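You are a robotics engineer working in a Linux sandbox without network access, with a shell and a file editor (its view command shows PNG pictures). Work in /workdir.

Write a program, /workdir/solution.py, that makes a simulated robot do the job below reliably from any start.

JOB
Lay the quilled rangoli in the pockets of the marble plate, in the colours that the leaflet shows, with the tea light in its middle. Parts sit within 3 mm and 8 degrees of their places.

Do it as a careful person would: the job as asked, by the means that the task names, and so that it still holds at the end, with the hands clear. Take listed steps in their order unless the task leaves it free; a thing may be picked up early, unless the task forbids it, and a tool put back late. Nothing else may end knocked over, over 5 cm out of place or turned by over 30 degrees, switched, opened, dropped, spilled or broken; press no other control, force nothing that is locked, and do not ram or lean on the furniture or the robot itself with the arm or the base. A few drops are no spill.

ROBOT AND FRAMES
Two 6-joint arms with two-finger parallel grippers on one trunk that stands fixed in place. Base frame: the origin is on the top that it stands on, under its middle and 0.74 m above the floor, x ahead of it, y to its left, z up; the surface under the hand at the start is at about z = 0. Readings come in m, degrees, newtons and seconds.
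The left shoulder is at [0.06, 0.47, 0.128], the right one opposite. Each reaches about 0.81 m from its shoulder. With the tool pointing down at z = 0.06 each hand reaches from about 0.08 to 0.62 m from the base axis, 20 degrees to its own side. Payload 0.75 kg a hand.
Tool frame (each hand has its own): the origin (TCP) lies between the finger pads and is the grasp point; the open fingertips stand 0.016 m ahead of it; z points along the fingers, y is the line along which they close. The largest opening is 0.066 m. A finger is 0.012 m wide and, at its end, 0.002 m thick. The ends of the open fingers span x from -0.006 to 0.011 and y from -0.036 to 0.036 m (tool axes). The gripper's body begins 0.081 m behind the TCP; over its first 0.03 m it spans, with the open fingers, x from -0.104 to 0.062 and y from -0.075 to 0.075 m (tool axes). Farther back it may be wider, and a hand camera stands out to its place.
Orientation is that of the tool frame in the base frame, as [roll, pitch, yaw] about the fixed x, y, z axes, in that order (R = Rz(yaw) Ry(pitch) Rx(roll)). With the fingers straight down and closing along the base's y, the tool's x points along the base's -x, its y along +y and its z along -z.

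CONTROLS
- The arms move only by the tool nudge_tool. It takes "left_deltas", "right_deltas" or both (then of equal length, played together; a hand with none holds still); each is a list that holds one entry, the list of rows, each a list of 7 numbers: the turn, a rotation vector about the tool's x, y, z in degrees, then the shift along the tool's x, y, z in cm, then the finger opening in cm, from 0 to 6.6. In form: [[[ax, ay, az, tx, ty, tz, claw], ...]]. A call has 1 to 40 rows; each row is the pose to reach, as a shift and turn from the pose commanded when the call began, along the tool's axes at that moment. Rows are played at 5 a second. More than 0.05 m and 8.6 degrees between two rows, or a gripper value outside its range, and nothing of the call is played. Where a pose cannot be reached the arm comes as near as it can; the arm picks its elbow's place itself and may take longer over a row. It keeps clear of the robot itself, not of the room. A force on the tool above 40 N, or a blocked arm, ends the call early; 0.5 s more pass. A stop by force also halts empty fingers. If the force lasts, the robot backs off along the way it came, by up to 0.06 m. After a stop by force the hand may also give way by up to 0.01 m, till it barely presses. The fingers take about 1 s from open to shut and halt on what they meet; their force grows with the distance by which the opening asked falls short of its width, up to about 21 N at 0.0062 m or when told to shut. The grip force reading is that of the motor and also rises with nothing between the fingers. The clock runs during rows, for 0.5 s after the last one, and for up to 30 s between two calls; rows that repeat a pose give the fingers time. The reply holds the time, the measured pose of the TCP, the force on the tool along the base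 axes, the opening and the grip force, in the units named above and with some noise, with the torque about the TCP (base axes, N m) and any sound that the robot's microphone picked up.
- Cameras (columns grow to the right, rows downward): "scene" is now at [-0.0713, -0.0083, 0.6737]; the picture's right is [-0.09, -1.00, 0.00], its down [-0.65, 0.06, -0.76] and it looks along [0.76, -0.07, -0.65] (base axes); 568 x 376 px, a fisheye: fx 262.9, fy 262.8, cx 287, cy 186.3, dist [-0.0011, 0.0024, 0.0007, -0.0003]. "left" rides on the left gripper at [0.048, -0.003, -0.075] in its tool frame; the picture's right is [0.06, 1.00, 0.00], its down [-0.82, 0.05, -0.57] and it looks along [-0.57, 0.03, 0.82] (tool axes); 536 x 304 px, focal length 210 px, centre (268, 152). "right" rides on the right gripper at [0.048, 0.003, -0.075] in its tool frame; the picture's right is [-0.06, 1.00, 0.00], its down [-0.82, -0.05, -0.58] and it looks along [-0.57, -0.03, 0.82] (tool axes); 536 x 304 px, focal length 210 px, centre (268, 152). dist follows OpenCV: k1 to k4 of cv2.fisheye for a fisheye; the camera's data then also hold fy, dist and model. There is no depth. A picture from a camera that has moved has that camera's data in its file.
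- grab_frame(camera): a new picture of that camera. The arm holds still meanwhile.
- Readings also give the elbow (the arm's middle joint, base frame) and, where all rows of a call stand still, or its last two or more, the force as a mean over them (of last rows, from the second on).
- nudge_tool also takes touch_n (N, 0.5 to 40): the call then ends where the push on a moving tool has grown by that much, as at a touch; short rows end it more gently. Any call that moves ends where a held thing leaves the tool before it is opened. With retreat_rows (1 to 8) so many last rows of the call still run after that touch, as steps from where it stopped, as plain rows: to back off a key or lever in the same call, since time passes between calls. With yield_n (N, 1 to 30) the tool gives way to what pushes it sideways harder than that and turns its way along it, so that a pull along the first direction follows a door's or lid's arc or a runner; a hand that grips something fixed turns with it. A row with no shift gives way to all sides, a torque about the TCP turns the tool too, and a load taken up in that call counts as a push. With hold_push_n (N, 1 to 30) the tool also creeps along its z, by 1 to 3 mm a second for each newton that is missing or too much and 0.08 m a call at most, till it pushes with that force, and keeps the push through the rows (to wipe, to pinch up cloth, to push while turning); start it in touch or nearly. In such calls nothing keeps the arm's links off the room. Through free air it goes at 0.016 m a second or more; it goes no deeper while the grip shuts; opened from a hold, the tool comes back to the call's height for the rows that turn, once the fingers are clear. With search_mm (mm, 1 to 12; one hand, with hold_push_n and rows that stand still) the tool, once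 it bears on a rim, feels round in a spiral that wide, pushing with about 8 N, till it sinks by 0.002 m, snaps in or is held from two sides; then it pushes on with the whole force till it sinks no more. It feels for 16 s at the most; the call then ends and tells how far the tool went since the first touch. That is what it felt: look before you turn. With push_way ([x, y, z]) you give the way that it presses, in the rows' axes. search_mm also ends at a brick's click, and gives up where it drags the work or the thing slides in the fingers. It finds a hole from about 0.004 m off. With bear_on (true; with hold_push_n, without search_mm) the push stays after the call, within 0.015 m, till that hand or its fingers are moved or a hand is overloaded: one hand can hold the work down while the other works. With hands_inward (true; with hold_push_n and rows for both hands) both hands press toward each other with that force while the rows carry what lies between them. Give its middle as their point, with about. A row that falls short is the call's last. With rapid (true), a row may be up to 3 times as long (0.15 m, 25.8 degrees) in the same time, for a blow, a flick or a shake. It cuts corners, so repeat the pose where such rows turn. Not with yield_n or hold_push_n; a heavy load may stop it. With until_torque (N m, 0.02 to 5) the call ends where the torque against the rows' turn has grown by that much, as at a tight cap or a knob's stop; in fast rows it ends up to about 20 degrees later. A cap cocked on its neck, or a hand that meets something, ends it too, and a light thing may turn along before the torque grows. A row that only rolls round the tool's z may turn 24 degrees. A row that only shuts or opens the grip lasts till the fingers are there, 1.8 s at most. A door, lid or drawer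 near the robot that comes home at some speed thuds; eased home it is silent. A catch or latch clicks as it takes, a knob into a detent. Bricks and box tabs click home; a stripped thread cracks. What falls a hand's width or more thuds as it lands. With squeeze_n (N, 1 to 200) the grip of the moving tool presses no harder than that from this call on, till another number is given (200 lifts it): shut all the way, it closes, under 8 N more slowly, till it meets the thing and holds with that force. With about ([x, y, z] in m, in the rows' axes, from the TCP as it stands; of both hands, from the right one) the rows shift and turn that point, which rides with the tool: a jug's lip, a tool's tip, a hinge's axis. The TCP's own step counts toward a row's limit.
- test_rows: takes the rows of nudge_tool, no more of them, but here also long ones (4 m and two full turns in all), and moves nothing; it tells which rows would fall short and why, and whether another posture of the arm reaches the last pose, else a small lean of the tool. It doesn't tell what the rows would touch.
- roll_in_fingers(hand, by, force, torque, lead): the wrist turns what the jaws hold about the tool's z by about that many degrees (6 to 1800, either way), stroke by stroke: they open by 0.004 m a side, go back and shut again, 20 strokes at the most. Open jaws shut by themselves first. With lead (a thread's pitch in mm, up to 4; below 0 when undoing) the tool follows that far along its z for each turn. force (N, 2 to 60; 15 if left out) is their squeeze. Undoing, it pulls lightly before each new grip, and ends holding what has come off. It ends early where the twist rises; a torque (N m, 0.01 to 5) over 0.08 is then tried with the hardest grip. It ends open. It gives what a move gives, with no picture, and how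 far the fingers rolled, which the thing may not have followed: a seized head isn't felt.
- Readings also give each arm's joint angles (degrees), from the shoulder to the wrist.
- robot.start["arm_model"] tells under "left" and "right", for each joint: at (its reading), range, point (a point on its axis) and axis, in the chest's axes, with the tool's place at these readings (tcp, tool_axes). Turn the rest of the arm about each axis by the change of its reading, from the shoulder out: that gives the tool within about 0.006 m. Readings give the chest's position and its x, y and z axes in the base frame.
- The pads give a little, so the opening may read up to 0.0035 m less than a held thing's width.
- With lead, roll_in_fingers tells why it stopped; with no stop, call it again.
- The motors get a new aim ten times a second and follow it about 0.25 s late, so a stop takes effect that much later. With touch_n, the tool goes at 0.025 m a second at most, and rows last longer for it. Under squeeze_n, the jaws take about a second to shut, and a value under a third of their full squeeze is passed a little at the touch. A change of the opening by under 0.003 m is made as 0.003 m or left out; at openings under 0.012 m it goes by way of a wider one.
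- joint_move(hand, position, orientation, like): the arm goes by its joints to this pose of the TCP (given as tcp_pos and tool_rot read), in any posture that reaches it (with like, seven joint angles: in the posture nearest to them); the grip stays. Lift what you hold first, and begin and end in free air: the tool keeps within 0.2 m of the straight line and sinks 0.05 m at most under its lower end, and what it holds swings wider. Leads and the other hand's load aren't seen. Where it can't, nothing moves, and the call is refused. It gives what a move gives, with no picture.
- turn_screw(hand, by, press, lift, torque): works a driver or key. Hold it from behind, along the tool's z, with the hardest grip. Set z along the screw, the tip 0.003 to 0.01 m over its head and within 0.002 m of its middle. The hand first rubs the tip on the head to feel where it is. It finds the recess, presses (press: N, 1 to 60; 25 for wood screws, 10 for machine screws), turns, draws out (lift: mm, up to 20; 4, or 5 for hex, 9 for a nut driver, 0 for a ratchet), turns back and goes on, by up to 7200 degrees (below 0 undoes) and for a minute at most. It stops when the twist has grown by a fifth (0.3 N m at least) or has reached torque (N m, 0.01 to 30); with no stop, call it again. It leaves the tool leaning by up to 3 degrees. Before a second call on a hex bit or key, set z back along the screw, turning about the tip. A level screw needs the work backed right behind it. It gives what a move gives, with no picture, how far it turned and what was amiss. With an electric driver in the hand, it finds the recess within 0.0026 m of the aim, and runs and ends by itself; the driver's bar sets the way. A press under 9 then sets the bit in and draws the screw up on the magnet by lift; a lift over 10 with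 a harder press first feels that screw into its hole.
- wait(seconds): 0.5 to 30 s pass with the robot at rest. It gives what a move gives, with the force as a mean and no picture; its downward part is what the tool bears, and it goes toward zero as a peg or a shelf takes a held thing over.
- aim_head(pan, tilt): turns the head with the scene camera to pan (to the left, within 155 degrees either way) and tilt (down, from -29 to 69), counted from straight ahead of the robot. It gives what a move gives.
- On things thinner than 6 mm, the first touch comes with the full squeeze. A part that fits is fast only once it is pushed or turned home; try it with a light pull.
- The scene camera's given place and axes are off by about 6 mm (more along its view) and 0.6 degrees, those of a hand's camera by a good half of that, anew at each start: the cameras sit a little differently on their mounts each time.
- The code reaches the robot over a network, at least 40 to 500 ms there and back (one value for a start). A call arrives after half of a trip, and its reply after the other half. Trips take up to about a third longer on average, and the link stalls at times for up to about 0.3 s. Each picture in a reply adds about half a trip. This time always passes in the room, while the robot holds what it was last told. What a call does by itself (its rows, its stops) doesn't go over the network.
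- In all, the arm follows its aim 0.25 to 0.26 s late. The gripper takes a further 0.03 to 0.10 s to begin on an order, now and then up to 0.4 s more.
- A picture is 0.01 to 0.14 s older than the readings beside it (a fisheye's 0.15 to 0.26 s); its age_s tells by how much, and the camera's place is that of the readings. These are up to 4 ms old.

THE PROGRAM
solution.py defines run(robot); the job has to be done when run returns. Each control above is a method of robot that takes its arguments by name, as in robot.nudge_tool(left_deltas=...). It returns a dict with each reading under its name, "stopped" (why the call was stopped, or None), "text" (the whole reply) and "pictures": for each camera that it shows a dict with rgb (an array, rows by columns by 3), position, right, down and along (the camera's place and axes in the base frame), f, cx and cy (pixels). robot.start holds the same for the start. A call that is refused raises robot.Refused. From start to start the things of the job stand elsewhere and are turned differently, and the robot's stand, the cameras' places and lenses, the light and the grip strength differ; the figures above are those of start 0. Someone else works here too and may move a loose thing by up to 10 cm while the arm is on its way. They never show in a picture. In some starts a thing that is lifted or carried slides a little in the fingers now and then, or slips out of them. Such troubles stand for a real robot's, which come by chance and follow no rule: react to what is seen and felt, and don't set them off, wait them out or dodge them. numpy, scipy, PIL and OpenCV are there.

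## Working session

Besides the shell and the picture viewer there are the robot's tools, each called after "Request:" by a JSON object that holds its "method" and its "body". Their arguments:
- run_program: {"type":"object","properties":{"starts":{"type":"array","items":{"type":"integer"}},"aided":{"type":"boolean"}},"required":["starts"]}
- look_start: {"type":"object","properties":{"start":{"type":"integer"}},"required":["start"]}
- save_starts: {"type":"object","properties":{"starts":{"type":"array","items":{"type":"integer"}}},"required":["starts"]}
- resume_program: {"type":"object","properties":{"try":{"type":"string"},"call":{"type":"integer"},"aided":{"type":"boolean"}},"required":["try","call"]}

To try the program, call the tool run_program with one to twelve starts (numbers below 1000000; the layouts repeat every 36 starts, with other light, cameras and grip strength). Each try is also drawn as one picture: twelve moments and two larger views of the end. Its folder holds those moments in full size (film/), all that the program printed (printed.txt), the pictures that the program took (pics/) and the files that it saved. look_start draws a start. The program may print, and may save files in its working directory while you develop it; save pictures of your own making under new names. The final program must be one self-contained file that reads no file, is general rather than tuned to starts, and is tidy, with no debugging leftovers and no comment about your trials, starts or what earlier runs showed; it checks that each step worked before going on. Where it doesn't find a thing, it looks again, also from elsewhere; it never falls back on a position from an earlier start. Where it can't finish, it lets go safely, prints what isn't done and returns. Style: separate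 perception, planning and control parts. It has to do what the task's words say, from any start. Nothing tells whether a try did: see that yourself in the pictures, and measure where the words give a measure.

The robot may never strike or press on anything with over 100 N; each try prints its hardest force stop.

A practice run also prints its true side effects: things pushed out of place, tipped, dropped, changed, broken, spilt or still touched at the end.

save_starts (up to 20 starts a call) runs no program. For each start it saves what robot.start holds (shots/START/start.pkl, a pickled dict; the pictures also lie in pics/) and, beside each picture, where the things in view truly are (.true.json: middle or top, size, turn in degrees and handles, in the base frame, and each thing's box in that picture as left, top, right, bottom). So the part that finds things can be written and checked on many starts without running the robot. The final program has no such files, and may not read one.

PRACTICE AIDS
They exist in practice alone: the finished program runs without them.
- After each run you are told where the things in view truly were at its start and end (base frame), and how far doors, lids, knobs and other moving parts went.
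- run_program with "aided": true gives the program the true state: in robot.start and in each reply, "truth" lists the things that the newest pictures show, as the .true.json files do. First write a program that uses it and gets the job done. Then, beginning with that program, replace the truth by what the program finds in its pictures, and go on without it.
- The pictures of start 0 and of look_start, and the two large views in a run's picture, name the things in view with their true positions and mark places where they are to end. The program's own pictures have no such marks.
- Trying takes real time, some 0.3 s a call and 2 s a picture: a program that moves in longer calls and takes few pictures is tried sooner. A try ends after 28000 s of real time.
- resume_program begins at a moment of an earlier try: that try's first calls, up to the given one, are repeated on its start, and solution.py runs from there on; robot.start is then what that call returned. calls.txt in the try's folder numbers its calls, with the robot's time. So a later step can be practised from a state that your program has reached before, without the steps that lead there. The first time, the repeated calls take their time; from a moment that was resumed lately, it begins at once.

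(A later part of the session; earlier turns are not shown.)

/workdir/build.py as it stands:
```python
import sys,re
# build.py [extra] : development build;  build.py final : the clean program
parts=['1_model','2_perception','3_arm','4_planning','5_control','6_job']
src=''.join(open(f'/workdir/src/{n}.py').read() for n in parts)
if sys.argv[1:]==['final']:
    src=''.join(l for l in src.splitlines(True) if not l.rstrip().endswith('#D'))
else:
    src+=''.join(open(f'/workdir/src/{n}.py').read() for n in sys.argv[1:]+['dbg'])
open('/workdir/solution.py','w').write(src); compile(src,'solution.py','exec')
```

View /workdir/v/a.png

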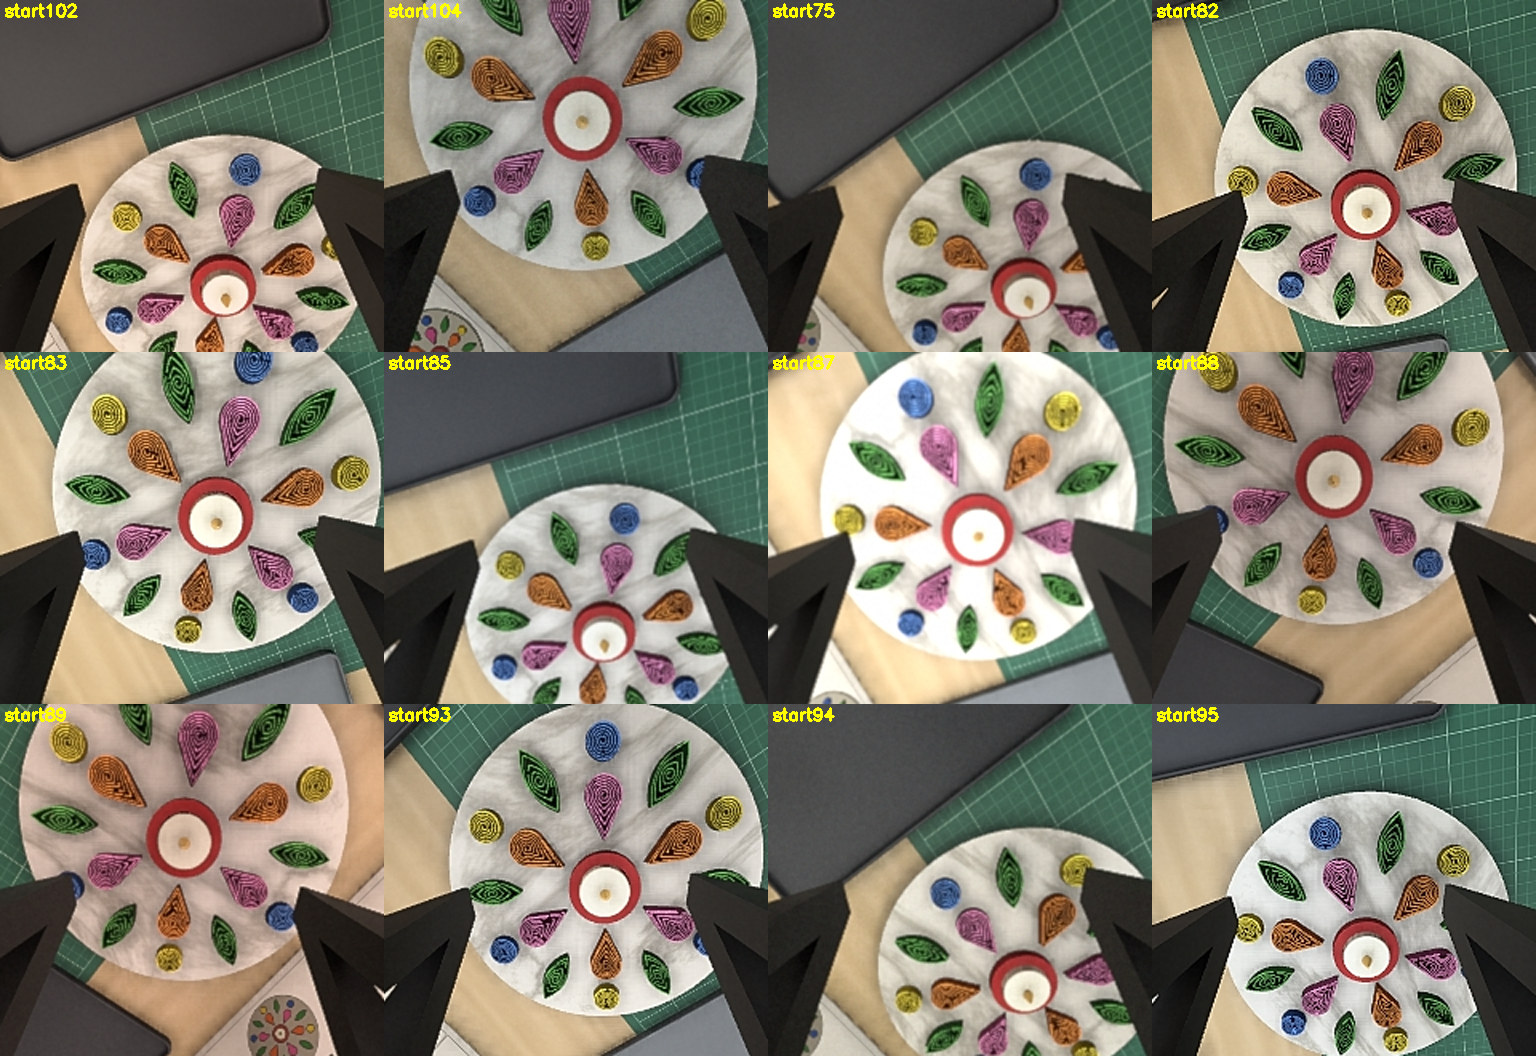

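```bash
cd /workdir && cp -r src src_c9 && python3 build.py final && wc solution.py && grep -n "log(\|#D\|open(\|truth\|pickle\|imwrite" solution.py; awk 'length>100' solution.py | wc -l; python3 -m pyflakes solution.py 2>&1 | head; sed -n 1,420p solution.py
```

```text
 2072 11777 97074 solution.py
0
python3.13: No module named pyflakes
"""Lay the quilled rangoli in the marble plate and set the tea light in its middle.

Sections: geometry, the things, perception, the arm's model, planning, control, the job.
Lengths are in metres and angles in radians; a pose is a 4 x 4 matrix in the base frame.
"""
from collections import namedtuple
from itertools import permutations, product

import cv2
import numpy as np
from numpy.linalg import inv, norm
from scipy.optimize import least_squares

MM = 0.001
DEG = np.pi / 180


# ------------------------------------------------------------------------------ geometry

def frame(position=(0, 0, 0), turn=(0, 0, 0)):
    """The pose with this position and rotation vector."""
    pose = np.eye(4)
    pose[:3, :3] = cv2.Rodrigues(np.array(turn, float))[0]
    pose[:3, 3] = position
    return pose


def level(x=0.0, y=0.0, z=0.0, yaw=0.0):
    return frame((x, y, z), (0, 0, yaw))


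def twist(pose):
    """Position and rotation vector of a pose, as six numbers."""
    return np.r_[pose[:3, 3], cv2.Rodrigues(np.ascontiguousarray(pose[:3, :3]))[0].ravel()]


def apply(pose, points):
    return np.asarray(points) @ pose[:3, :3].T + pose[:3, 3]


def yaw_of(pose):
    return np.arctan2(pose[1, 0], pose[0, 0])


def tilt_of(pose):
    return np.arccos(np.clip(pose[2, 2], -1, 1))


def wrap(angle, period=2 * np.pi):
    return (angle + period / 2) % period - period / 2


def apart(pose, other):
    """Distance between two poses as seen from above."""
    return norm(pose[:2, 3] - other[:2, 3])


def spread(across, up, tilt, yaw):
    """Covariance of a pose along its own axes, from standard deviations."""
    return np.diag(np.square([across, across, up, tilt, tilt, yaw]))


Outline = namedtuple("Outline", "points normals")


def outline(points, normals):
    return Outline(*(np.c_[a, np.zeros(len(a))] for a in (points, normals)))


def circle(radius, count):
    angles = (np.arange(count) + 0.5) * 2 * np.pi / count
    normals = np.c_[np.cos(angles), np.sin(angles)]
    return outline(radius * normals, normals)


def teardrop(radius, tip, count):
    """A round end about the origin, with straight sides that meet at x = -tip."""
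    end, side = np.pi - np.arccos(radius / tip), count // 4
    angles = np.linspace(-end, end, count - 2 * side)
    normals = np.c_[np.cos(angles), np.sin(angles)]
    line = np.linspace(radius * normals[-1], [-tip, 0], side + 2)[1:-1]
    return outline(np.vstack([radius * normals, line, line[::-1] * [1, -1]]),
                   np.vstack([normals, [normals[-1]] * side, [normals[0]] * side]))


def lens(half_length, half_width, count):
    radius = (half_length ** 2 + half_width ** 2) / (2 * half_width)
    end = np.arcsin(half_length / radius)
    angles = np.linspace(-end, end, count // 2 + 2)[1:-1]
    normals = np.c_[-np.sin(angles), np.cos(angles)]
    points = radius * normals - [0, radius - half_width]
    return outline(np.vstack([points, -points]), np.vstack([normals, -normals]))


# ---------------------------------------------------------------------------- the things

# A part's frame lies in its underside, where it is gripped, with x along its length.
# `period` is the turn after which it looks the same (0: round), `grip` the pads' height on it.
Shape = namedtuple("Shape", "outline height period grip")
PETAL = Shape(teardrop(13.5 * MM, 30.5 * MM, 96), 15 * MM, 2 * np.pi, 10.5 * MM)
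LEAF = Shape(lens(23 * MM, 9.4 * MM, 88), 15 * MM, np.pi, 10.5 * MM)
COIL = Shape(circle(11.5 * MM, 64), 15 * MM, 0, 10.5 * MM)
HOLDER = Shape(circle(28 * MM, 120), 17 * MM, 0, 11.5 * MM)
LIGHT = Shape(circle(19 * MM, 90), 18 * MM, 0, 13.5 * MM)
FLAME = np.vstack([circle(4 * MM, 12).points + [0, 0, 22 * MM], [0, 0, 18 * MM], [0, 0, 36 * MM]])
FLAME_MIDDLE = np.array([0, 0, 24 * MM])

# `hue` is a range in degrees, `saturation` the least that the colour has.
Kind = namedtuple("Kind", "shape hue saturation")
KINDS = {
    "holder": Kind(HOLDER, (347, 372), 0.45),
    "pink petal": Kind(PETAL, (295, 347), 0.22),
    "orange petal": Kind(PETAL, (10, 34), 0.48),
    "green leaf": Kind(LEAF, (75, 135), 0.23),
    "blue coil": Kind(COIL, (200, 240), 0.33),
    "yellow coil": Kind(COIL, (44, 68), 0.38),
    "tea light": Kind(LIGHT, None, None),
    "flame": Kind(None, (15, 55), 0.25),
}

PLATE_RADIUS = 125 * MM
PLATE_TOP = 14 * MM
POCKET_DEPTH = 5 * MM
RECESS_RADIUS, RECESS_DEPTH = 19.6 * MM, 8 * MM
TRAY_FLOOR, TRAY_RIM = 4 * MM, 12 * MM
LEAFLET_WIDTH, LEAFLET_HEIGHT, LEAFLET_LEAN = 0.42, 0.28, 21 * DEG


class Pocket:
    """A place of the design. The plate's frame lies in its top, x through a pink petal."""

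    def __init__(self, kind, edge, radius=0.0, angle=0.0, depth=POCKET_DEPTH, top=0.0):
        self.kind, self.edge, self.depth = kind, edge, depth
        self.mouth = level(z=top, yaw=angle * DEG) @ level(radius)
        self.seat = self.mouth @ level(z=-depth)


def leaflet_steps():
    """The pockets to fill, step by step in the leaflet's order."""
    petal = teardrop(14.1 * MM, 32.9 * MM, 36), 67 * MM
    leaf = lens(23.85 * MM, 10 * MM, 32), 90 * MM
    coil = circle(12.1 * MM, 24), 101 * MM
    return [
        [Pocket("holder", circle(28.6 * MM, 48))],
        [Pocket("pink petal", *petal, angle) for angle in (0, 120, 240)],
        [Pocket("orange petal", *petal, angle) for angle in (60, 180, 300)],
        [Pocket("green leaf", *leaf, angle) for angle in range(30, 360, 60)],
        [Pocket("blue coil", *coil, angle) for angle in (0, 120, 240)],
        [Pocket("yellow coil", *coil, angle) for angle in (60, 180, 300)],
        [Pocket("tea light", None, depth=RECESS_DEPTH, top=HOLDER.height - POCKET_DEPTH)],
    ]


STEPS = leaflet_steps()
POCKETS = [pocket for step in STEPS for pocket in step]
PLATE_RIM = circle(PLATE_RADIUS, 180)

# A loose part as seen: its pose, how well its outline matched (1 at best) and, once it has been
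# seen from close by, the points around it where a finger cannot go down and the look of its top.
# It is `astray` if it may have fallen, and so may not lie flat.
Part = namedtuple("Part", "kind pose score crowd face astray", defaults=[None, None, False])
ASKEW, ON_ITS_SIDE = 11 * DEG, 58 * DEG


def turned_like(pose, other, shape):
    """Of the poses in which a shape looks the same, the one that is turned most like another."""
    turn = yaw_of(inv(pose) @ other)
    return pose @ level(yaw=turn - (wrap(turn, shape.period) if shape.period else 0))


def on_plate(pose, plate):
    return apart(pose, plate) < PLATE_RADIUS


# ---------------------------------------------------------------------------- perception

def camera_pose(picture):
    """The camera's pose as the picture reports it."""
    u, _, v = np.linalg.svd(np.array([picture[k] for k in ("right", "down", "along")]).T)
    pose = frame(picture["position"])
    pose[:3, :3] = u @ v
    return pose


class View:
    """A picture, the pose that it was taken from, and the parts of it that are hidden."""

    def __init__(self, picture, pose, white=(1, 1, 1)):
        self.pose = pose
        self.focal = np.array([picture["f"], picture.get("fy", picture["f"])])
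        self.centre = np.array([picture["cx"], picture["cy"]]) - 0.5
        self.dist = picture.get("dist")
        self.raw = np.asarray(picture["rgb"], np.float32) / 255
        self.hidden = np.zeros(self.raw.shape[:2], np.uint8)
        self.balance(white)

    def balance(self, white):
        rgb = self.raw / np.array(white, np.float32)
        self.linear = rgb ** 2.2
        self.hsv = cv2.cvtColor(cv2.GaussianBlur(rgb, (0, 0), 0.8), cv2.COLOR_RGB2HSV)

    def project(self, points):
        local = apply(inv(self.pose), points)
        if self.dist is None:
            flat = local[..., :2] / np.maximum(local[..., 2:], 0.005)
        else:
            off_axis = np.maximum(norm(local[..., :2], axis=-1, keepdims=True), 1e-9)
            angle = np.arctan2(off_axis, local[..., 2:])
            bent = angle * np.polyval([*self.dist[::-1], 1], angle ** 2)
            flat = local[..., :2] / off_axis * bent
        return flat * self.focal + self.centre

    def sample(self, image, pixels, outside=0.0):
        return cv2.remap(image.astype(np.float32), pixels.astype(np.float32), None,
                         cv2.INTER_LINEAR, borderValue=(outside,) * 4)

    def visible(self, pixels):
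        return self.sample(self.hidden, pixels.reshape(-1, pixels.shape[-2], 2), 1) == 0

    def hide(self, points, margin):
        """Mark what lies behind a convex body as hidden, with a margin in pixels."""
        hull = cv2.convexHull(self.project(points).round().astype(np.int32))
        cv2.fillConvexPoly(self.hidden, hull, 1)
        cv2.polylines(self.hidden, [hull], True, 1, 2 * margin)

    def hide_part(self, kind, pose):
        self.hide(apply(pose, corners(KINDS[kind].shape)), 3)

    def hide_fingers(self, tool, opening):
        finger = np.array([[11, 0, 16], [-4, 0, 16], [-4, 0, -62], [19.5, 95, -34], [5, 95, -66]])
        for side in (1, -1):
            self.hide(apply(tool, (finger * MM + [0, opening / 2, 0]) * [1, side, 1]), 3)

    def colour(self, kind):
        """Mask of the pixels that have the colour of this kind of part."""
        hue, saturation, value = cv2.split(self.hsv)
        if kind == "tea light":
            around = cv2.dilate(value * (saturation < 0.25), np.ones((31, 31)))
            bright = value > np.maximum(0.72 * around, 0.6 * np.percentile(value, 95))
            mask = bright & (saturation < 0.22)
        else:
            low, high = KINDS[kind].hue
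            mask = ((hue - low) % 360 < high - low) & (saturation > KINDS[kind].saturation)
            mask &= value > 0.1
        return cv2.morphologyEx(mask.astype(np.uint8), cv2.MORPH_CLOSE, np.ones((3, 3)))


class Chart:
    """A square patch of a level plane, on which a view is redrawn as seen from above."""

    def __init__(self, view, middle, z, half, step):
        self.view, self.step = view, step
        ticks = np.arange(-round(half / step), round(half / step) + 1) * step
        x, y = np.meshgrid(middle[0] + ticks, middle[1] + ticks)
        self.points = np.dstack([x, y, np.full(x.shape, z)])
        self.pixels = view.project(self.points)
        self.seen = view.visible(self.pixels)

    def draw(self, image):
        return self.view.sample(image, self.pixels)

    def stencil(self, half, polygons):
        """A template of convex polygons, each given as (points, value)."""
        size = round(half / self.step)
        image = np.zeros((2 * size + 1,) * 2, np.float32)
        for points, value in polygons:
            hull = cv2.convexHull(((points[:, :2] / self.step + size) * 16).astype(np.int32))
            cv2.fillConvexPoly(image, hull, value, shift=4)
        return image

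    def match(self, field, template, yaws):
        """Score and pose at which template(yaw) fits a field of +1 and -1 best."""
        field = (field * self.seen).astype(np.float32)
        found = []
        for yaw in yaws:
            image = template(yaw)
            scores = cv2.matchTemplate(field, image / abs(image).sum(), cv2.TM_CCORR)
            _, score, _, (column, row) = cv2.minMaxLoc(scores)
            middle = len(image) // 2
            found.append((score, level(*self.points[row + middle, column + middle], yaw)))
        return max(found, key=lambda entry: entry[0])


def corners(shape):
    return np.vstack([shape.outline.points, shape.outline.points + [0, 0, shape.height]])


def find_edges(view, image, pixels, normals, reach):
    """Offset and strength of the steepest rise of the image along each normal."""
    steps = np.arange(-reach - 1.5, reach + 1.6, 0.5)
    profile = view.sample(image, pixels[:, None] + steps[:, None] * normals[:, None], np.nan)
    slope = np.nan_to_num(profile[:, 2:] - profile[:, :-2])
    peak, rows = np.argmax(slope[:, 1:-1], 1) + 1, np.arange(len(pixels))
    before, at, after = (slope[rows, peak + k] for k in (-1, 0, 1))
    fraction = 0.5 * (before - after) / np.minimum(before - 2 * at + after, -1e-9)
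    return steps[peak + 1] + 0.5 * np.clip(fraction, -1, 1), at


# `information` is what the edges alone tell about the pose; `share` is the part of the visible
# edge points, `count` in all, that lay where the fit puts them; `swell` is how many pixels
# farther out than the outline they lay on the whole, as blur makes them do.
Fit = namedtuple("Fit", "pose information count share swell")
EDGE_NOISE = 0.5           # pixels, with an allowance for errors that neighbours share


def fit_edges(view, image, edges, start, covariance, reaches, blur):
    """Refine a pose until the object's edges(pose) lie on rises of the image."""
    pose, swell, prior = start, 0.0, np.eye(7) / blur ** 2
    prior[:6, :6] = inv(covariance)
    for reach in reaches:
        points, normals = edges(pose)
        pixels = view.project(apply(pose, points))
        along = view.project(apply(pose, points + 1e-4 * np.cross([0, 0, 1], normals))) - pixels
        across = np.c_[along[:, 1], -along[:, 0]] / np.maximum(norm(along, axis=1), 1e-9)[:, None]
        outward = view.project(apply(pose, points + 1e-4 * normals)) - pixels
        across *= np.sign((outward * across).sum(1))[:, None]
        pixels += swell * across
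        seen = view.visible(pixels + 2 * across)[0] & view.visible(pixels - 2 * across)[0]
        if seen.sum() < 10:
            return Fit(start, np.zeros((6, 6)), 0, 0.0, 0.0)
        points, pixels, across = points[seen], pixels[seen], across[seen]
        offsets, strength = find_edges(view, image, pixels, across, reach)
        targets = pixels + offsets[:, None] * across
        strong = strength > max(0.15 * np.percentile(strength, 70), 1e-3)
        for _ in range(3):
            local = apply(inv(view.pose) @ pose, points)
            misses = ((targets - view.project(apply(pose, points))) * across).sum(1) - swell
            gradient = np.c_[across, -(across * local[:, :2]).sum(1) / local[:, 2]]
            gradient = gradient * view.focal[0] / local[:, 2:] @ (inv(view.pose) @ pose)[:3, :3]
            rows = np.c_[gradient, np.cross(points, gradient), np.ones(len(points))]
            weights = strong / (1 + (4 * misses / reach) ** 2) / EDGE_NOISE ** 2
            normal = rows.T @ (rows * weights[:, None]) + prior
            pull = rows.T @ (weights * misses) - prior @ np.r_[twist(inv(start) @ pose), swell]
            step = np.linalg.solve(normal, pull)
            pose, swell = pose @ frame(step[:3], step[3:6]), swell + step[6]
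    good = strong & (abs(misses) < 0.9)
    information = (normal - prior)[:6, :6] - np.outer(normal[6, :6], normal[6, :6]) / normal[6, 6]
    return Fit(pose, information, int(good.sum()), good.mean(), swell)


def match_plate(view, near, span):
    """Rough pose of the plate within `span` of a point, up to sixths of a turn, and its score."""
    half = PLATE_RADIUS + 12 * MM
    chart = Chart(view, near, PLATE_TOP, span + half, 3 * MM)
    grey = cv2.GaussianBlur(view.raw.min(2), (0, 0), 0.7)
    drawn = chart.draw(grey)
    marble = np.maximum(cv2.dilate(drawn, np.ones((15, 15))), 0.75 * np.percentile(grey, 98))

    def template(yaw):
        holes = [(apply(level(yaw=yaw) @ pocket.mouth, pocket.edge.points), -1.5)
                 for pocket in POCKETS if pocket.edge]
        discs = [(PLATE_RIM.points * 1.08, -1), (PLATE_RIM.points, 0.6)]
        return cv2.GaussianBlur(chart.stencil(half, discs + holes), (0, 0), 1)

    field = np.clip((drawn / marble - 0.76) / 0.08, -1, 1)
    return chart.match(field, template, np.arange(-14, 46, 2) * DEG)


def fit_plate(view, start, covariance, filled, reaches):
    """Exact pose of the plate from its rim and its empty pockets."""
    empty = [pocket for pocket in POCKETS if pocket.edge and pocket not in filled]
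    points = np.vstack([PLATE_RIM.points] + [apply(p.mouth, p.edge.points) for p in empty])
    normals = np.vstack([-PLATE_RIM.normals] + [p.edge.normals @ p.mouth[:3, :3].T for p in empty])
    return fit_edges(view, view.linear.min(2), lambda pose: (points, normals),
                     start, covariance, reaches, 0.2)


def marble_shades(view, plate):
    """Samples of the colours in which a view shows the plate's top."""
    chart = Chart(view, plate[:2, 3], PLATE_TOP, 0.085, 3 * MM)
    return chart.draw(view.raw)[chart.seen]


def white_of(shades):
    """The marble's white, scaled to a green of 1, from bright shades that are not overexposed."""
    bright = shades.min(1) >= 0.75 * np.percentile(shades.min(1), 80)
    shades = shades[bright & (shades.max(1) < 0.96)]
    if len(shades) < 20:
        return np.ones(3)
    shades = shades[shades.min(1) >= np.median(shades.min(1))]
    return np.median(shades / shades[:, 1:2], axis=0)


def match_part(view, kind, mask, near, span):
    """The best match of a part's silhouette with a colour mask, within `span` of a point."""
    shape = KINDS[kind].shape
    eye = view.pose[:3, 3] - near
    half = norm(shape.outline.points, axis=1).max() + shape.height * norm(eye[:2]) / eye[2] + 0.01
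    chart = Chart(view, near, near[2], span + half, 1.25 * MM)

    def shadow(points):
        return eye + (points - eye) * eye[2] / (eye[2] - points[:, 2:])

    def template(yaw):
        inside = chart.stencil(half, [(shadow(apply(level(yaw=yaw), corners(shape))), 1)])
        ring = cv2.dilate(inside, cv2.getStructuringElement(cv2.MORPH_ELLIPSE, (7, 7))) - inside
        if shape is LIGHT:
            top = shape.outline.points + [0, 0, shape.height]
            inside = chart.stencil(half, [(shadow(top), 1), (shadow(FLAME), 0)])
        return inside / inside.sum() - 0.6 * ring / ring.sum()

    yaws = np.arange(0, max(shape.period, DEG), 9 * DEG)
    drawn = chart.draw(mask)
    if shape is not LIGHT:
        drawn = cv2.morphologyEx(drawn, cv2.MORPH_CLOSE, np.ones((3, 3)))
    score, pose = chart.match(2 * drawn - 1, template, yaws)
    if shape is LIGHT and colour_at(view, "flame", apply(pose, [FLAME_MIDDLE])) < 0.5:
        score = 0.0
    return Part(kind, pose, score)


def colour_at(view, kind, points):
    """The share of some points that show in the colour of this kind."""
    return view.sample(view.colour(kind), view.project(points)[None]).mean()


def find_flame(views, near, half, heights):
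    """The point near another that looks most like a flame, amber amid white, and how much so."""
    rings = [(circle(radius * MM, 24).points, value) for radius, value in ((11, 1), (8, 0))]
    points, likeness = [], []
```

```bash
cd /workdir && sed -n 420,1000p solution.py
```

```text
    points, likeness = [], []
    for z, view in product(heights, views):
        flame, top = (Chart(view, near, z - below, half, 1.5 * MM) for below in (0, 5 * MM))
        ring = top.stencil(12 * MM, rings)
        white = cv2.filter2D(top.draw(view.colour("tea light")), -1, ring / ring.sum(),
                             borderType=cv2.BORDER_CONSTANT)
        likeness.append(white * flame.seen * cv2.blur(flame.draw(view.colour("flame")), (3, 3)))
        points.append(flame.points)
    likeness = np.reshape(likeness, (len(heights), len(views), -1)).mean(1).ravel()
    points = np.reshape(points[::len(views)], (-1, 3))
    peak = norm(points - points[likeness.argmax()], axis=1) < 12 * MM
    return points[peak & (likeness >= likeness.max() - 0.1)].mean(0), likeness.max()


def find_parts(view, kind, z=2 * MM):
    """Everything on the table that looks like a part of this kind."""
    shape, mask = KINDS[kind].shape, view.colour(kind)
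    chart = Chart(view, view.pose[:2, 3], z + shape.height / 2, 1.5 * view.pose[2, 3], 2 * MM)
    blobs = (chart.draw(mask) > 0.5) & chart.seen
    _, _, stats, middles = cv2.connectedComponentsWithStats(blobs.astype(np.uint8))
    footprint = cv2.contourArea(shape.outline.points[:, :2].astype(np.float32)) / chart.step ** 2
    parts = []
    for (_, _, width, height, area), middle in zip(stats[1:], middles[1:]):
        if 0.4 * footprint < area < 6 * footprint:
            near = np.r_[chart.points[round(middle[1]), round(middle[0]), :2], z]
            parts.append(match_part(view, kind, mask, near, max(width, height) * chart.step / 2))
    if shape is LIGHT:                           # on the marble, only its flame stands out
        flame, likeness = find_flame([view], view.pose[:2, 3], view.pose[2, 3], [35 * MM])
        parts += [Part(kind, level(*flame[:2], z), 0.5)] if likeness > 0.84 else []
    return [part for part in parts if part.score > 0.35]


def part_contrast(view, kind, pose):
    """An image that rises across the part's outline, however the part itself is shaded."""
    body = np.zeros(view.hidden.shape, np.uint8)
    pixels = view.project(apply(pose, corners(KINDS[kind].shape)))
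    cv2.fillConvexPoly(body, cv2.convexHull(pixels.astype(np.int32)), 1)
    own = view.hsv[(body & view.colour(kind)) > 0]
    if len(own) < 30:
        return np.zeros(body.shape, np.float32)
    hue, saturation, _ = cv2.split(view.hsv)
    own_hue = KINDS[kind].hue[0] + np.median((own[:, 0] - KINDS[kind].hue[0]) % 360)
    likeness = saturation * np.clip(1.2 - abs(wrap(hue - own_hue, 360)) / 30, 0, 1)
    likeness = cv2.morphologyEx(likeness.astype(np.float32), cv2.MORPH_CLOSE, np.ones((3, 3)))
    return -cv2.GaussianBlur(np.minimum(likeness, np.percentile(own[:, 1], 25)), (0, 0), 0.7)


def fit_part(view, kind, start, covariance, reaches=(6, 4, 2.5, 2, 2), sunk=0.0):
    """Exact pose of a part from its silhouette; `sunk` is how deep it stands in a pocket."""
    shape = KINDS[kind].shape
    points, normals = shape.outline
    if shape is not LIGHT:
        image = part_contrast(view, kind, start)
    elif start[2, 3] > PLATE_TOP + 2 * MM:       # white against the red holder
        image = np.minimum(view.hsv[..., 1], 0.55)
    else:                                        # on a grey tray only its top stands out
        image, sunk = -view.linear.min(2), shape.height

    def silhouette(pose):
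        facing = ((apply(inv(pose), view.pose[:3, 3]) - points) * normals).sum(1) > 0
        return points + np.where(facing, sunk, shape.height)[:, None] * [0, 0, 1], normals

    return fit_edges(view, image, silhouette, start, covariance, reaches, 1.2)


def top_contrast(view, shape, pose):
    """An image of how unlike the plain top of the holder or the tea light each pixel is."""
    points, normals = shape.outline
    rgb = view.linear ** (1 / 2.2)
    pixels = view.project(apply(pose, points - 4 * MM * normals + [0, 0, shape.height]))
    own = np.median(view.sample(rgb, pixels[None])[0][view.visible(pixels)[0]], axis=0)
    return cv2.GaussianBlur(np.minimum(norm(rgb - own, axis=2) / norm(own), 0.25), (0, 0), 0.6)


def fit_top(view, kind, start, covariance):
    """Pose of the holder or the tea light, tilt included, from the circles of its plain top."""
    shape = KINDS[kind].shape
    points, normals = shape.outline
    top = points + [0, 0, shape.height]
    if shape is HOLDER:
        top = np.vstack([top, RECESS_RADIUS * normals + [0, 0, shape.height]])
        normals = np.vstack([normals, -normals])
    return fit_edges(view, top_contrast(view, shape, start), lambda pose: (top, normals),
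                     start, covariance, (6, 4, 3, 2, 2), 0.8)


def grain(view):
    """The fine pattern of a picture, at an even contrast."""
    value = view.raw.max(2)
    fine = cv2.GaussianBlur(value, (0, 0), 0.6) - cv2.GaussianBlur(value, (0, 0), 1.8)
    return fine / np.sqrt(cv2.GaussianBlur(fine ** 2, (0, 0), 3) + 0.004 ** 2)


# The spiral on a quilled part's top: points in the part's frame, and the grain at them.
Face = namedtuple("Face", "points shades")


def face_of(view, kind, pose):
    shape = KINDS[kind].shape
    if shape is HOLDER or shape is LIGHT:
        return None
    edge, normals = shape.outline
    x, y = np.meshgrid(*[np.arange(-32, 32, 0.5) * MM] * 2)
    points = np.c_[x.ravel(), y.ravel(), np.full(x.size, shape.height)]
    points = points[((edge * normals).sum(1) - points @ normals.T).min(1) > 0.8 * MM]
    pixels = view.project(apply(pose, points))
    seen = view.visible(pixels)[0]
    return Face(points[seen], view.sample(grain(view), pixels[None, seen])[0])


def fit_face(view, face, start, covariance):
    """A part's pose, tilt included, from the pattern on its top, and how well that matched."""
    image = grain(view)
    hidden = cv2.dilate(view.hidden, np.ones((5, 5)))
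    seen = view.sample(hidden, view.project(apply(start, face.points))[None], 1)[0] == 0
    if seen.sum() < 200:
        return start, 0.0
    points, wanted = face.points[seen], face.shades[seen]
    middle, prior = frame(points.mean(0)), inv(covariance)

    def pixels(step):
        return view.project(apply(start @ middle @ frame(step[:3], step[3:]) @ inv(middle), points))

    def likeness(shades, wanted):
        return shades @ wanted / (norm(shades, axis=-1) * norm(wanted) + 1e-9)

    def shifted(step):
        shifts = np.mgrid[-10:11, -10:11].reshape(2, -1).T
        scores = likeness(view.sample(image, pixels(step)[::3] + shifts[:, None]), wanted[::3])
        slopes = [(pixels(step + unit) - pixels(step)).mean(0) for unit in np.eye(6)[:2] * MM]
        return scores.max(), step + np.r_[shifts[scores.argmax()] @ inv(slopes) * MM, [0] * 4]

    def refined(step):
        units = np.r_[[0.1 * MM] * 3, [0.3 * DEG] * 3]
        for _ in range(12):
            steps = step + np.vstack([0 * units, np.diag(units), np.diag(-units)])
            shades = view.sample(image, np.array([pixels(near) for near in steps]))
            slopes = (shades[1:7] - shades[7:]) / (2 * units[:, None])
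            normal, pull = 0.02 * slopes @ slopes.T, 0.03 * slopes @ (wanted - shades[0])
            step = step + np.linalg.solve(normal + prior, pull - prior @ step)
        return likeness(shades[0], wanted), step

    tilts = np.array([0, 0.5, -0.5, 1, -1]) * covariance[3, 3] ** 0.5
    guesses = sorted((shifted(np.array([0, 0, 0, a, b, 0])) for a in tilts for b in tilts),
                     key=lambda guess: -guess[0])
    score, step = max((refined(step) for _, step in guesses[:4]), key=lambda fit: fit[0])
    return start @ middle @ frame(step[:3], step[3:]) @ inv(middle), score


ANY_TILT = spread(4 * MM, 3 * MM, 14 * DEG, 5 * DEG)
SAME_TILT = spread(2 * MM, 0.2 * MM, 0.3 * DEG, 4 * DEG)


def locate(view, part, start, covariance):
    """A part's pose from its top, by which its tilt shows; None if it is not near `start`."""
    if part.face is None:
        fit = fit_top(view, part.kind, start, covariance)
        return fit.pose if fit.share > 0.55 else None
    pose, score = fit_face(view, part.face, start, covariance)
    return pose if score > 0.38 else None


def top_shift(shape, expected, found):
    """The pose of a part's top relative to where it was expected."""
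    top = level(z=shape.height)
    return inv(expected @ top) @ found @ top


def sits_in(pocket, seat, pose):
    """Whether a part is down in its pocket, and not caught on the pocket's edge."""
    shape = KINDS[pocket.kind].shape
    miss = top_shift(shape, turned_like(seat, pose, shape), pose)
    tilt_if_caught = pocket.depth / np.ptp(shape.outline.points[:, 0])
    return (tilt_of(miss) < 0.56 * tilt_if_caught and abs(yaw_of(miss)) < 3 * DEG
            and norm(miss[:2, 3]) < 2.5 * MM and miss[2, 3] < 2.6 * MM)


BEARINGS = circle(1, 32).normals[:, :2]


def blob_extent(view, kind, near):
    """How far the patch of a part's colour next to a point reaches in each of the bearings,
    and whether it may go on out of sight there; None if there is no such patch."""
    labels = cv2.connectedComponents(view.colour(kind) & (view.hidden == 0), connectivity=4)[1]
    pixels = Chart(view, near, near[2], 22 * MM, MM).pixels.astype(np.float32)
    around = cv2.remap(labels.astype(np.float32), pixels, None, cv2.INTER_NEAREST)
    counts = np.bincount(around.astype(int).ravel(), minlength=2)[1:]
    if counts.max() < 80:
        return None
    patch = np.argwhere(labels == counts.argmax() + 1)[:, ::-1]
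    outermost = patch[(patch @ BEARINGS.T).argmax(0)]
    return (outermost * BEARINGS).sum(1), ~view.visible(outermost + 2.5 * BEARINGS)[0]


def fit_body(views, kind, near, ground):
    """The pose of a part, however it lies, from its silhouettes; None if they do not fit."""
    shape = KINDS[kind].shape
    seen = [(view, blob_extent(view, kind, near)) for view in views]
    seen = [(view, blob) for view, blob in seen if blob and blob[1].mean() < 0.6]
    if len(seen) < 2:
        return None
    lower = level(z=-shape.height / 2)
    body = apply(lower, corners(shape)[::2])

    def pose_at(state, start):
        return frame(near + state[:3] * MM) @ start @ frame(turn=state[3:6] * 4 * DEG)

    def misses(state, start):
        points = np.maximum(apply(pose_at(state, start), body), [-1, -1, ground])
        rows = []
        for (view, (extent, cut)), shift in zip(seen, state[7:].reshape(-1, 2)):
            beyond = ((view.project(points) + shift) @ BEARINGS.T).max(0) + state[6] - extent
            rows.append(np.where(cut, np.minimum(beyond, 0), beyond))
        return np.concatenate(rows + [0.02 * state[3:6], 2 * state[6:7], 0.7 * state[7:]])

    tilts = np.array([(0, 0), (25, 0), (-25, 0), (0, 25), (0, -25), (90, 0)]) * DEG
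    starts = [level(yaw=yaw) @ frame(turn=(*tilt, 0))
              for yaw in np.arange(0, shape.period or np.pi, 45 * DEG) for tilt in tilts]
    fits = [(least_squares(misses, np.zeros(7 + 2 * len(seen)), args=(start,), loss="soft_l1",
                           max_nfev=12), start) for start in starts]
    fit, start = min(fits, key=lambda entry: entry[0].cost)
    pose = pose_at(fit.x, start)
    if pose[2, 2] < 0:
        pose = pose @ frame(turn=(np.pi, 0, 0))
    if not shape.period:
        pose = pose @ level(yaw=np.arctan2(pose[2, 1], pose[2, 0]))        # x up the slope
    return pose @ lower if abs(fit.fun[:len(seen) * len(BEARINGS)]).mean() < 1.2 else None


def fit_light(views, near):
    """The tea light's pose, however it leans, from its flame and its top; None if not seen."""
    flame, likeness = find_flame(views, near, 50 * MM, np.arange(14, 68, 2) * MM)
    if likeness < 0.7:
        return None
    images = [top_contrast(view, LIGHT, frame(flame - FLAME_MIDDLE)) for view in views]
    edges = np.array([circle(radius * MM, 48).points + [0, 0, LIGHT.height] for radius in (17, 21)])

    def contrast(pose):
        inner, outer = sum(view.sample(image, view.project(apply(pose, edges))).mean(1)
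                           for view, image in zip(views, images)) / len(views)
        return outer - inner

    pose = max((level(*flame, yaw) @ frame(turn=(0, -tilt, 0)) @ frame(-FLAME_MIDDLE)
                for yaw in np.arange(0, 360, 15) * DEG for tilt in np.arange(0, 75, 5) * DEG),
               key=contrast)
    return pose if contrast(pose) > 0.06 else None


def colour_share(view, kind, pose):
    """The share of the visible top of a part at this pose that has the part's colour."""
    shape = KINDS[kind].shape
    scales = (0.82, 0.92) if shape is HOLDER else (0.6, 0.75, 0.9)
    rings = np.vstack([shape.outline.points * scale for scale in scales])
    points = apply(pose, rings + [0, 0, shape.height])
    seen = view.visible(view.project(points))[0]
    return colour_at(view, kind, points[seen]) if seen.mean() > 0.6 else np.nan


def surfaces(view):
    """Masks of the bare table, which is wood or mat, and of what is grey like the trays."""
    hue, saturation, _ = cv2.split(view.hsv)
    table = (abs(saturation - 0.33) < 0.18) & ((abs(hue - 37) < 15) | (abs(hue - 160) < 22))
    return table, ~table & (saturation < 0.25)


def ground_under(view, part):
    """Height of what a loose part stands on, the table or a tray."""
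    points, normals = KINDS[part.kind].shape.outline
    around = np.vstack([points + gap * MM * normals for gap in (3, 6)])
    pixels = view.project(apply(part.pose, around))
    table, tray = (view.sample(mask, pixels[None])[0] @ view.visible(pixels)[0]
                   for mask in surfaces(view))
    return 0.0 if table > tray else TRAY_FLOOR


def crowd_around(view, part):
    """The points near a loose part that are not the flat ground it stands on."""
    ground = part.pose[2, 3]
    view.hide_part(part.kind, part.pose)
    chart = Chart(view, part.pose[:2, 3], ground + 10 * MM, 60 * MM, MM)

    def solid(mask):
        seen = (mask & chart.seen).astype(np.uint8)
        return cv2.morphologyEx(seen, cv2.MORPH_OPEN, np.ones((3, 3)))

    table, grey = (chart.draw(mask) > 0.5 for mask in surfaces(view))
    if ground < TRAY_FLOOR / 2:
        taken = solid(~table)
    else:
        rim = cv2.dilate(solid(table), cv2.getStructuringElement(cv2.MORPH_ELLIPSE, (11, 11)))
        taken = solid(~grey) | rim
    return chart.points[taken > 0]


def is_bare(view, spot, radius):
    """Whether the table is seen to be bare around a spot."""
    chart = Chart(view, spot, 0, radius, 3 * MM)
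    return (chart.draw(surfaces(view)[0]) * chart.seen).mean() > 0.96


def find_leaflet(view, plate):
    """Pose of the middle of the leaflet's foot, x pointing away, and its half width."""
    chart = Chart(view, plate[:2, 3] + [0.2, 0], 0, 0.36, 2.5 * MM)
    _, saturation, value = cv2.split(chart.draw(view.hsv))
    off_plate = norm(chart.points[..., :2] - plate[:2, 3], axis=2) > PLATE_RADIUS + 14 * MM
    paper = (saturation < 0.14) & (value > 0.6 * np.percentile(value[~off_plate], 80))
    foot = off_plate & (chart.points[..., 0] > plate[0, 3])
    foot &= np.roll(saturation > 0.2, 3, 1) & ~np.roll(paper, 1, 1)
    for ahead in range(5):
        foot &= np.roll(paper, -ahead, 1)
    points, best = chart.points[foot], []
    for yaw in np.arange(-25, 25.1, 0.5) * DEG:
        depths = points @ [np.cos(yaw), np.sin(yaw), 0]
        for depth in depths[::4]:
            line = points[abs(depths - depth) < 3 * MM]
            if len(line) > len(best):
                best, pose = line, level(yaw=yaw)
    if len(best) < 40:
        return None
    local = apply(inv(pose), best)
    low, high = np.percentile(local[:, 1], (1, 99))
    middle = level(np.median(local[:, 0]) - chart.step, (low + high) / 2)
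    return pose @ middle, max((high - low) / 2, LEAFLET_WIDTH - (high - low) / 2)


def leaflet_corners(foot, half_width):
    top = LEAFLET_HEIGHT * np.tan(LEAFLET_LEAN), LEAFLET_HEIGHT
    return apply(foot, [(x, y, z) for x, z in ((0, 0), top) for y in (-half_width, half_width)])


# ----------------------------------------------------------------------- the arm's model

JOINTS = [0, 1, 3, 4, 5, 6]        # the third of the seven readings has no joint behind it
WRIST_BEND = 4                     # with this joint straight, the wrist is singular
# Likely size of the errors: joint offsets, the camera's shift and turn, the foot's shift and tilt.
ERROR_SPREAD = np.r_[[2.5 * DEG] * 6, 3 * MM, 3 * MM, 7 * MM, [0.4 * DEG] * 3,
                     2 * MM, 2 * MM, 0.7 * MM, [0.5 * DEG] * 2]


def read_pose(reply, hand):
    roll, pitch, yaw = np.array(reply[hand + "_tool_rot"]) * DEG
    return (frame(reply[hand + "_tcp_pos"], (0, 0, yaw))
            @ frame(turn=(0, pitch, 0)) @ frame(turn=(roll, 0, 0)))


def screws(axes, points, pose):
    """How a pose moves, along its own axes, per turn about each of the given lines."""
    shifts = np.cross(axes, pose[:3, 3] - points)
    return np.hstack([shifts @ pose[:3, :3], axes @ pose[:3, :3]]).T


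class Chain:
    """Kinematics of one arm, with the errors of its joints, its camera's mount and its foot."""

    def __init__(self, start, hand):
        model, chest = start["arm_model"][hand], np.array(start["chest position"])
        self.home = np.array(model["at"])[JOINTS] * DEG
        self.limits = np.array(model["range"])[JOINTS] * DEG
        self.points = np.array(model["point"])[JOINTS] + chest
        self.axes = np.array(model["axis"])[JOINTS]
        self.axes /= norm(self.axes, axis=1, keepdims=True)
        self.tool = frame(model["tcp"] + chest)
        u, _, v = np.linalg.svd(np.array(model["tool_axes"]).T)
        self.tool[:3, :3] = u @ v
        self.shoulder = self.points[1]
        self.wrist = apply(inv(self.tool), self.points[4])
        self.mount = inv(read_pose(start, hand)) @ camera_pose(start["pictures"][hand])
        self.set_errors(0 * ERROR_SPREAD)

    def set_errors(self, errors):
        self.errors, base = errors, frame(self.points[0])
        self.foot = base @ frame(errors[12:15], (*errors[15:], 0)) @ inv(base)

    def lines(self, joints):
        """The tool's pose, and the axis and a point of each joint."""
        turn, shift, axes, points = self.foot[:3, :3], self.foot[:3, 3], [], []
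        for axis, point, angle in zip(self.axes, self.points, joints - self.home):
            axes.append(turn @ axis)
            points.append(turn @ point + shift)
            turn = turn @ cv2.Rodrigues(axis * angle)[0]
            shift = points[-1] - turn @ point
        moved = np.eye(4)
        moved[:3, :3], moved[:3, 3] = turn, shift
        return moved @ self.tool, np.array(axes), np.array(points)

    def pose(self, joints):
        return self.lines(joints)[0]

    def reported(self, readings):
        """The pose that the robot itself takes the tool to have."""
        return inv(self.foot) @ self.pose(readings)

    def heading(self, point):
        """The direction from the shoulder to a point, as seen from above."""
        return np.arctan2(point[1] - self.shoulder[1], point[0] - self.shoulder[0])

    def stretch(self, pose):
        """Distance from the shoulder to the wrist."""
        return norm(apply(pose, self.wrist) - self.shoulder)

    def solve(self, pose, near=None):
        """Joint angles for a pose, next to the given ones or else with the least wrist roll."""
        if near is None:
            joints = self.home.copy()
            wanted, now = (self.heading(apply(p, self.wrist)) for p in (pose, self.tool))
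            joints[0] += self.axes[0, 2] * wrap(wanted - now)
            joints[5] += np.sign(self.axes[5, 2]) * (yaw_of(pose) - yaw_of(self.pose(joints)))
        else:
            joints = near.copy()
        for _ in range(25):
            reached, axes, points = self.lines(joints)
            step = np.linalg.solve(screws(axes, points, reached), twist(inv(reached) @ pose))
            joints += step / max(1, abs(step).max() / 0.4)
            if abs(step).max() < 1e-3:
                break
        return wrap(joints) if near is None else joints

    def true_joints(self, readings):
        return readings + self.errors[:6]

    def camera(self, readings):
        mount = self.mount @ frame(self.errors[6:9], self.errors[9:12])
        return self.pose(self.true_joints(readings)) @ mount

    def sensitivity(self, readings, thing):
        """How a thing seems to move, along its own axes, per unit of each of the errors."""
        _, axes, points = self.lines(self.true_joints(readings))
        columns = [screws(axes, points, thing)]
        for body in (self.camera(readings), frame(points[0])):
            turns = screws(body[:3, :3].T, body[:3, 3], thing)
            columns += [np.vstack([turns[3:], np.zeros((3, 3))]), turns]
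        return -np.hstack(columns)[:, :len(ERROR_SPREAD)]


# One view of the plate: the arm, its joint readings, the plate's pose in the camera's frame.
Sighting = namedtuple("Sighting", "chain readings plate information")
MODEL_NOISE = spread(0.2 * MM, 0.15 * MM, 0.025 * DEG, 0.025 * DEG)


def calibrate(chains, sightings, first_guess):
    """Fit the errors of both arms to their sightings; gives the plate's pose and the worst miss."""
    prior = np.r_[ERROR_SPREAD, ERROR_SPREAD, 12 * MM, 12 * MM, 2 * DEG] ** -2.0
    state = np.r_[chains[0].errors, chains[1].errors, 0, 0, 0]
    shares = dict(zip(chains, np.arange(len(state) - 3).reshape(2, -1)))
    for robust in [0] * 4 + [1] * 4:
        plate = first_guess @ level(state[-3], state[-2], 0, state[-1])
        normal, pull, worst = np.diag(prior), -prior * state, 0.0
        for chain, readings, seen, information in sightings:
            rows = np.zeros((6, len(state)))
            rows[:, shares[chain]] = chain.sensitivity(readings, plate)
            rows[[0, 1, 5], [-3, -2, -1]] = 1
            miss = twist(inv(plate) @ chain.camera(readings) @ seen)
            weight = inv(inv(information) + MODEL_NOISE)
            weight /= 1 + robust * miss @ weight @ miss / 50
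            normal += rows.T @ weight @ rows
            pull += rows.T @ weight @ miss
            worst = max(worst, norm(miss[:2]))
        state += np.linalg.solve(normal, pull)
        for chain, share in shares.items():
            chain.set_errors(state[share])
    return plate, worst


# ------------------------------------------------------------------------------ planning

DOWN = np.diag([-1.0, 1.0, -1.0, 1.0])      # fingers down, the camera on the robot's side
PADS = np.array([3, 0, 12]) * MM            # the point of the tool that grips
TIPS = np.array([3, 0, 16]) * MM
MAX_STRETCH = 0.592
CLEARANCE = 12 * MM
CARRY = 60 * MM                             # height of a carried part's underside
LEANS = np.array([0, 8, -8, 15, -15, 21, -21, 27, -27]) * DEG
# Turns of the hand on a long part that will do for moving it aside, and their costs.
SKEWS = [(0, 0), (25 * DEG, 1.5), (-25 * DEG, 1.5), (90 * DEG, 2.5), (45 * DEG, 3), (-45 * DEG, 3)]
TIPPING = 51 * DEG                          # slant at which a part falls from its side to its face
OPEN = 66 * MM
FINGER_WIDTH = 18 * MM
FINGER_ROOM = 8.5 * MM                      # what a finger needs beside a part
WALL_BEHIND, WALL_BESIDE = 0.22, 0.81       # room for the hands, from the leaflet's foot


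def box_points(*boxes):
    """Points of the tool on boxes, each given in mm as its ends in x, half width and ends in z."""
    return np.array([(x, y, z) for xs, half, zs in boxes for x in np.linspace(*xs, 3)
                     for y in np.linspace(-half, half, 5) for z in set(zs)]) * MM


# The hand's fingers, their carriers, rail, camera, bracket and wrist.
HAND = box_points(((-6, 11), 36, (16, 16)), ((-6, 24), 48, (-20, -20)), ((-10, 38), 62, (-52, -52)),
                  ((-35, 35), 75, (-70, -112)), ((40, 66), 28, (-62, -115)),
                  ((-104, -40), 28, (-81, -81)), ((-130, -40), 28, (-120, -165)),
                  ((-45, 45), 45, (-160, -240)))
# The points that the robot itself keeps out of a ball around each arm's foot.
GUARDED = box_points(((-2, 7), 40, (14, 14)), ((-23, 25), 61, (-53, -53)),
                     ((-104, -40), 28, (-81, -81)))


def tool_at(point, yaw, lean, tool_point=PADS):
    """The tool pose that puts a point of the tool at a place; it leans about its closing line."""
    return level(*point, yaw) @ DOWN @ frame(turn=(0, lean, 0)) @ frame(-np.asarray(tool_point))


def span(shape, turn):
    """The middle and the width of a shape between fingers that are turned so on it."""
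    along, across, _ = apply(level(yaw=-turn), shape.outline.points).T
    across = across[abs(along) < FINGER_WIDTH / 2]
    return level(yaw=turn)[:3, 1] * (across.max() + across.min()) / 2, np.ptp(across)


def grip_on(pose, shape, turn, lean):
    """The tool pose that grips a part; at a turn of 0 the fingers close across its width."""
    point = span(shape, turn)[0] + [0, 0, shape.grip + 5 * MM * abs(np.sin(lean))]
    return tool_at(apply(pose, point), yaw_of(pose) + turn, lean)


def raised(pose, height):
    return level(z=height) @ pose


def turns_for(shape, pocket=None):
    """The ways round in which the hand can hold a part, loose or in its pocket."""
    if shape.period:
        return np.array([0, np.pi])
    if pocket is not None and shape is COIL:
        return np.array([0, 25, -25, 180, 155, -155]) * DEG
    return np.arange(0, 360, 30) * DEG


def room_beside(part, turn):
    """The free width beside a loose part, where the fingers go down at this turn."""
    if part.crowd is None:
        return np.inf
    shape = KINDS[part.kind].shape
    along, across, _ = (apply(inv(grip_on(part.pose, shape, turn, 0)), part.crowd) - PADS).T
    return abs(across[abs(along) < FINGER_WIDTH / 2]).min(initial=np.inf) - span(shape, turn)[1] / 2


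def finger_gap(room):
    """How far beside a part the open fingers go down."""
    return np.clip(room - 5.5 * MM, 3 * MM, 7 * MM)


def over_rim(tool):
    """By how much a tool pose has to be raised for its fingertips to clear a tray's rim."""
    return max(TRAY_RIM + MM - apply(tool, TIPS)[2], 0)


def lowest_point(part, pose):
    return apply(pose, corners(KINDS[part.kind].shape))[:, 2].min()


def slant(part, turn):
    """The sine of the angle between a tilted part's sides and the pads that close at this turn."""
    return abs(level(yaw=yaw_of(part.pose) + turn)[:3, 1] @ part.pose[:3, 2])


def finger_cost(part, turn):
    cramped = np.interp(room_beside(part, turn) - FINGER_ROOM, (0, MM, 6 * MM), (8, 2, 0))
    return cramped + (slant(part, turn) / 0.25) ** 2


def ways_out(part):
    """The short shifts that take a part farthest from what crowds it, the best first."""
    points = apply(part.pose, KINDS[part.kind].shape.outline.points[::4])
    offsets = points[:, None, :2] - part.crowd[::3, :2]

    def gap(shift):
        return sum(norm(offsets + share * shift, axis=2).min() for share in (0.5, 1))

    shifts = circle(16 * MM, 18).points[:, :2]
    return [level(*shift) for shift in sorted(shifts, key=gap, reverse=True)[:6]]


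# How a part gets from one pose to another: the hand's turn on it at either end and its lean.
Move = namedtuple("Move", "cost hand pick_turn place_turn lean")
NO_MOVE = Move(np.inf, None, 0, 0, 0)


class Planner:
    """Knows what the arms can reach and what they have to keep clear of."""
```

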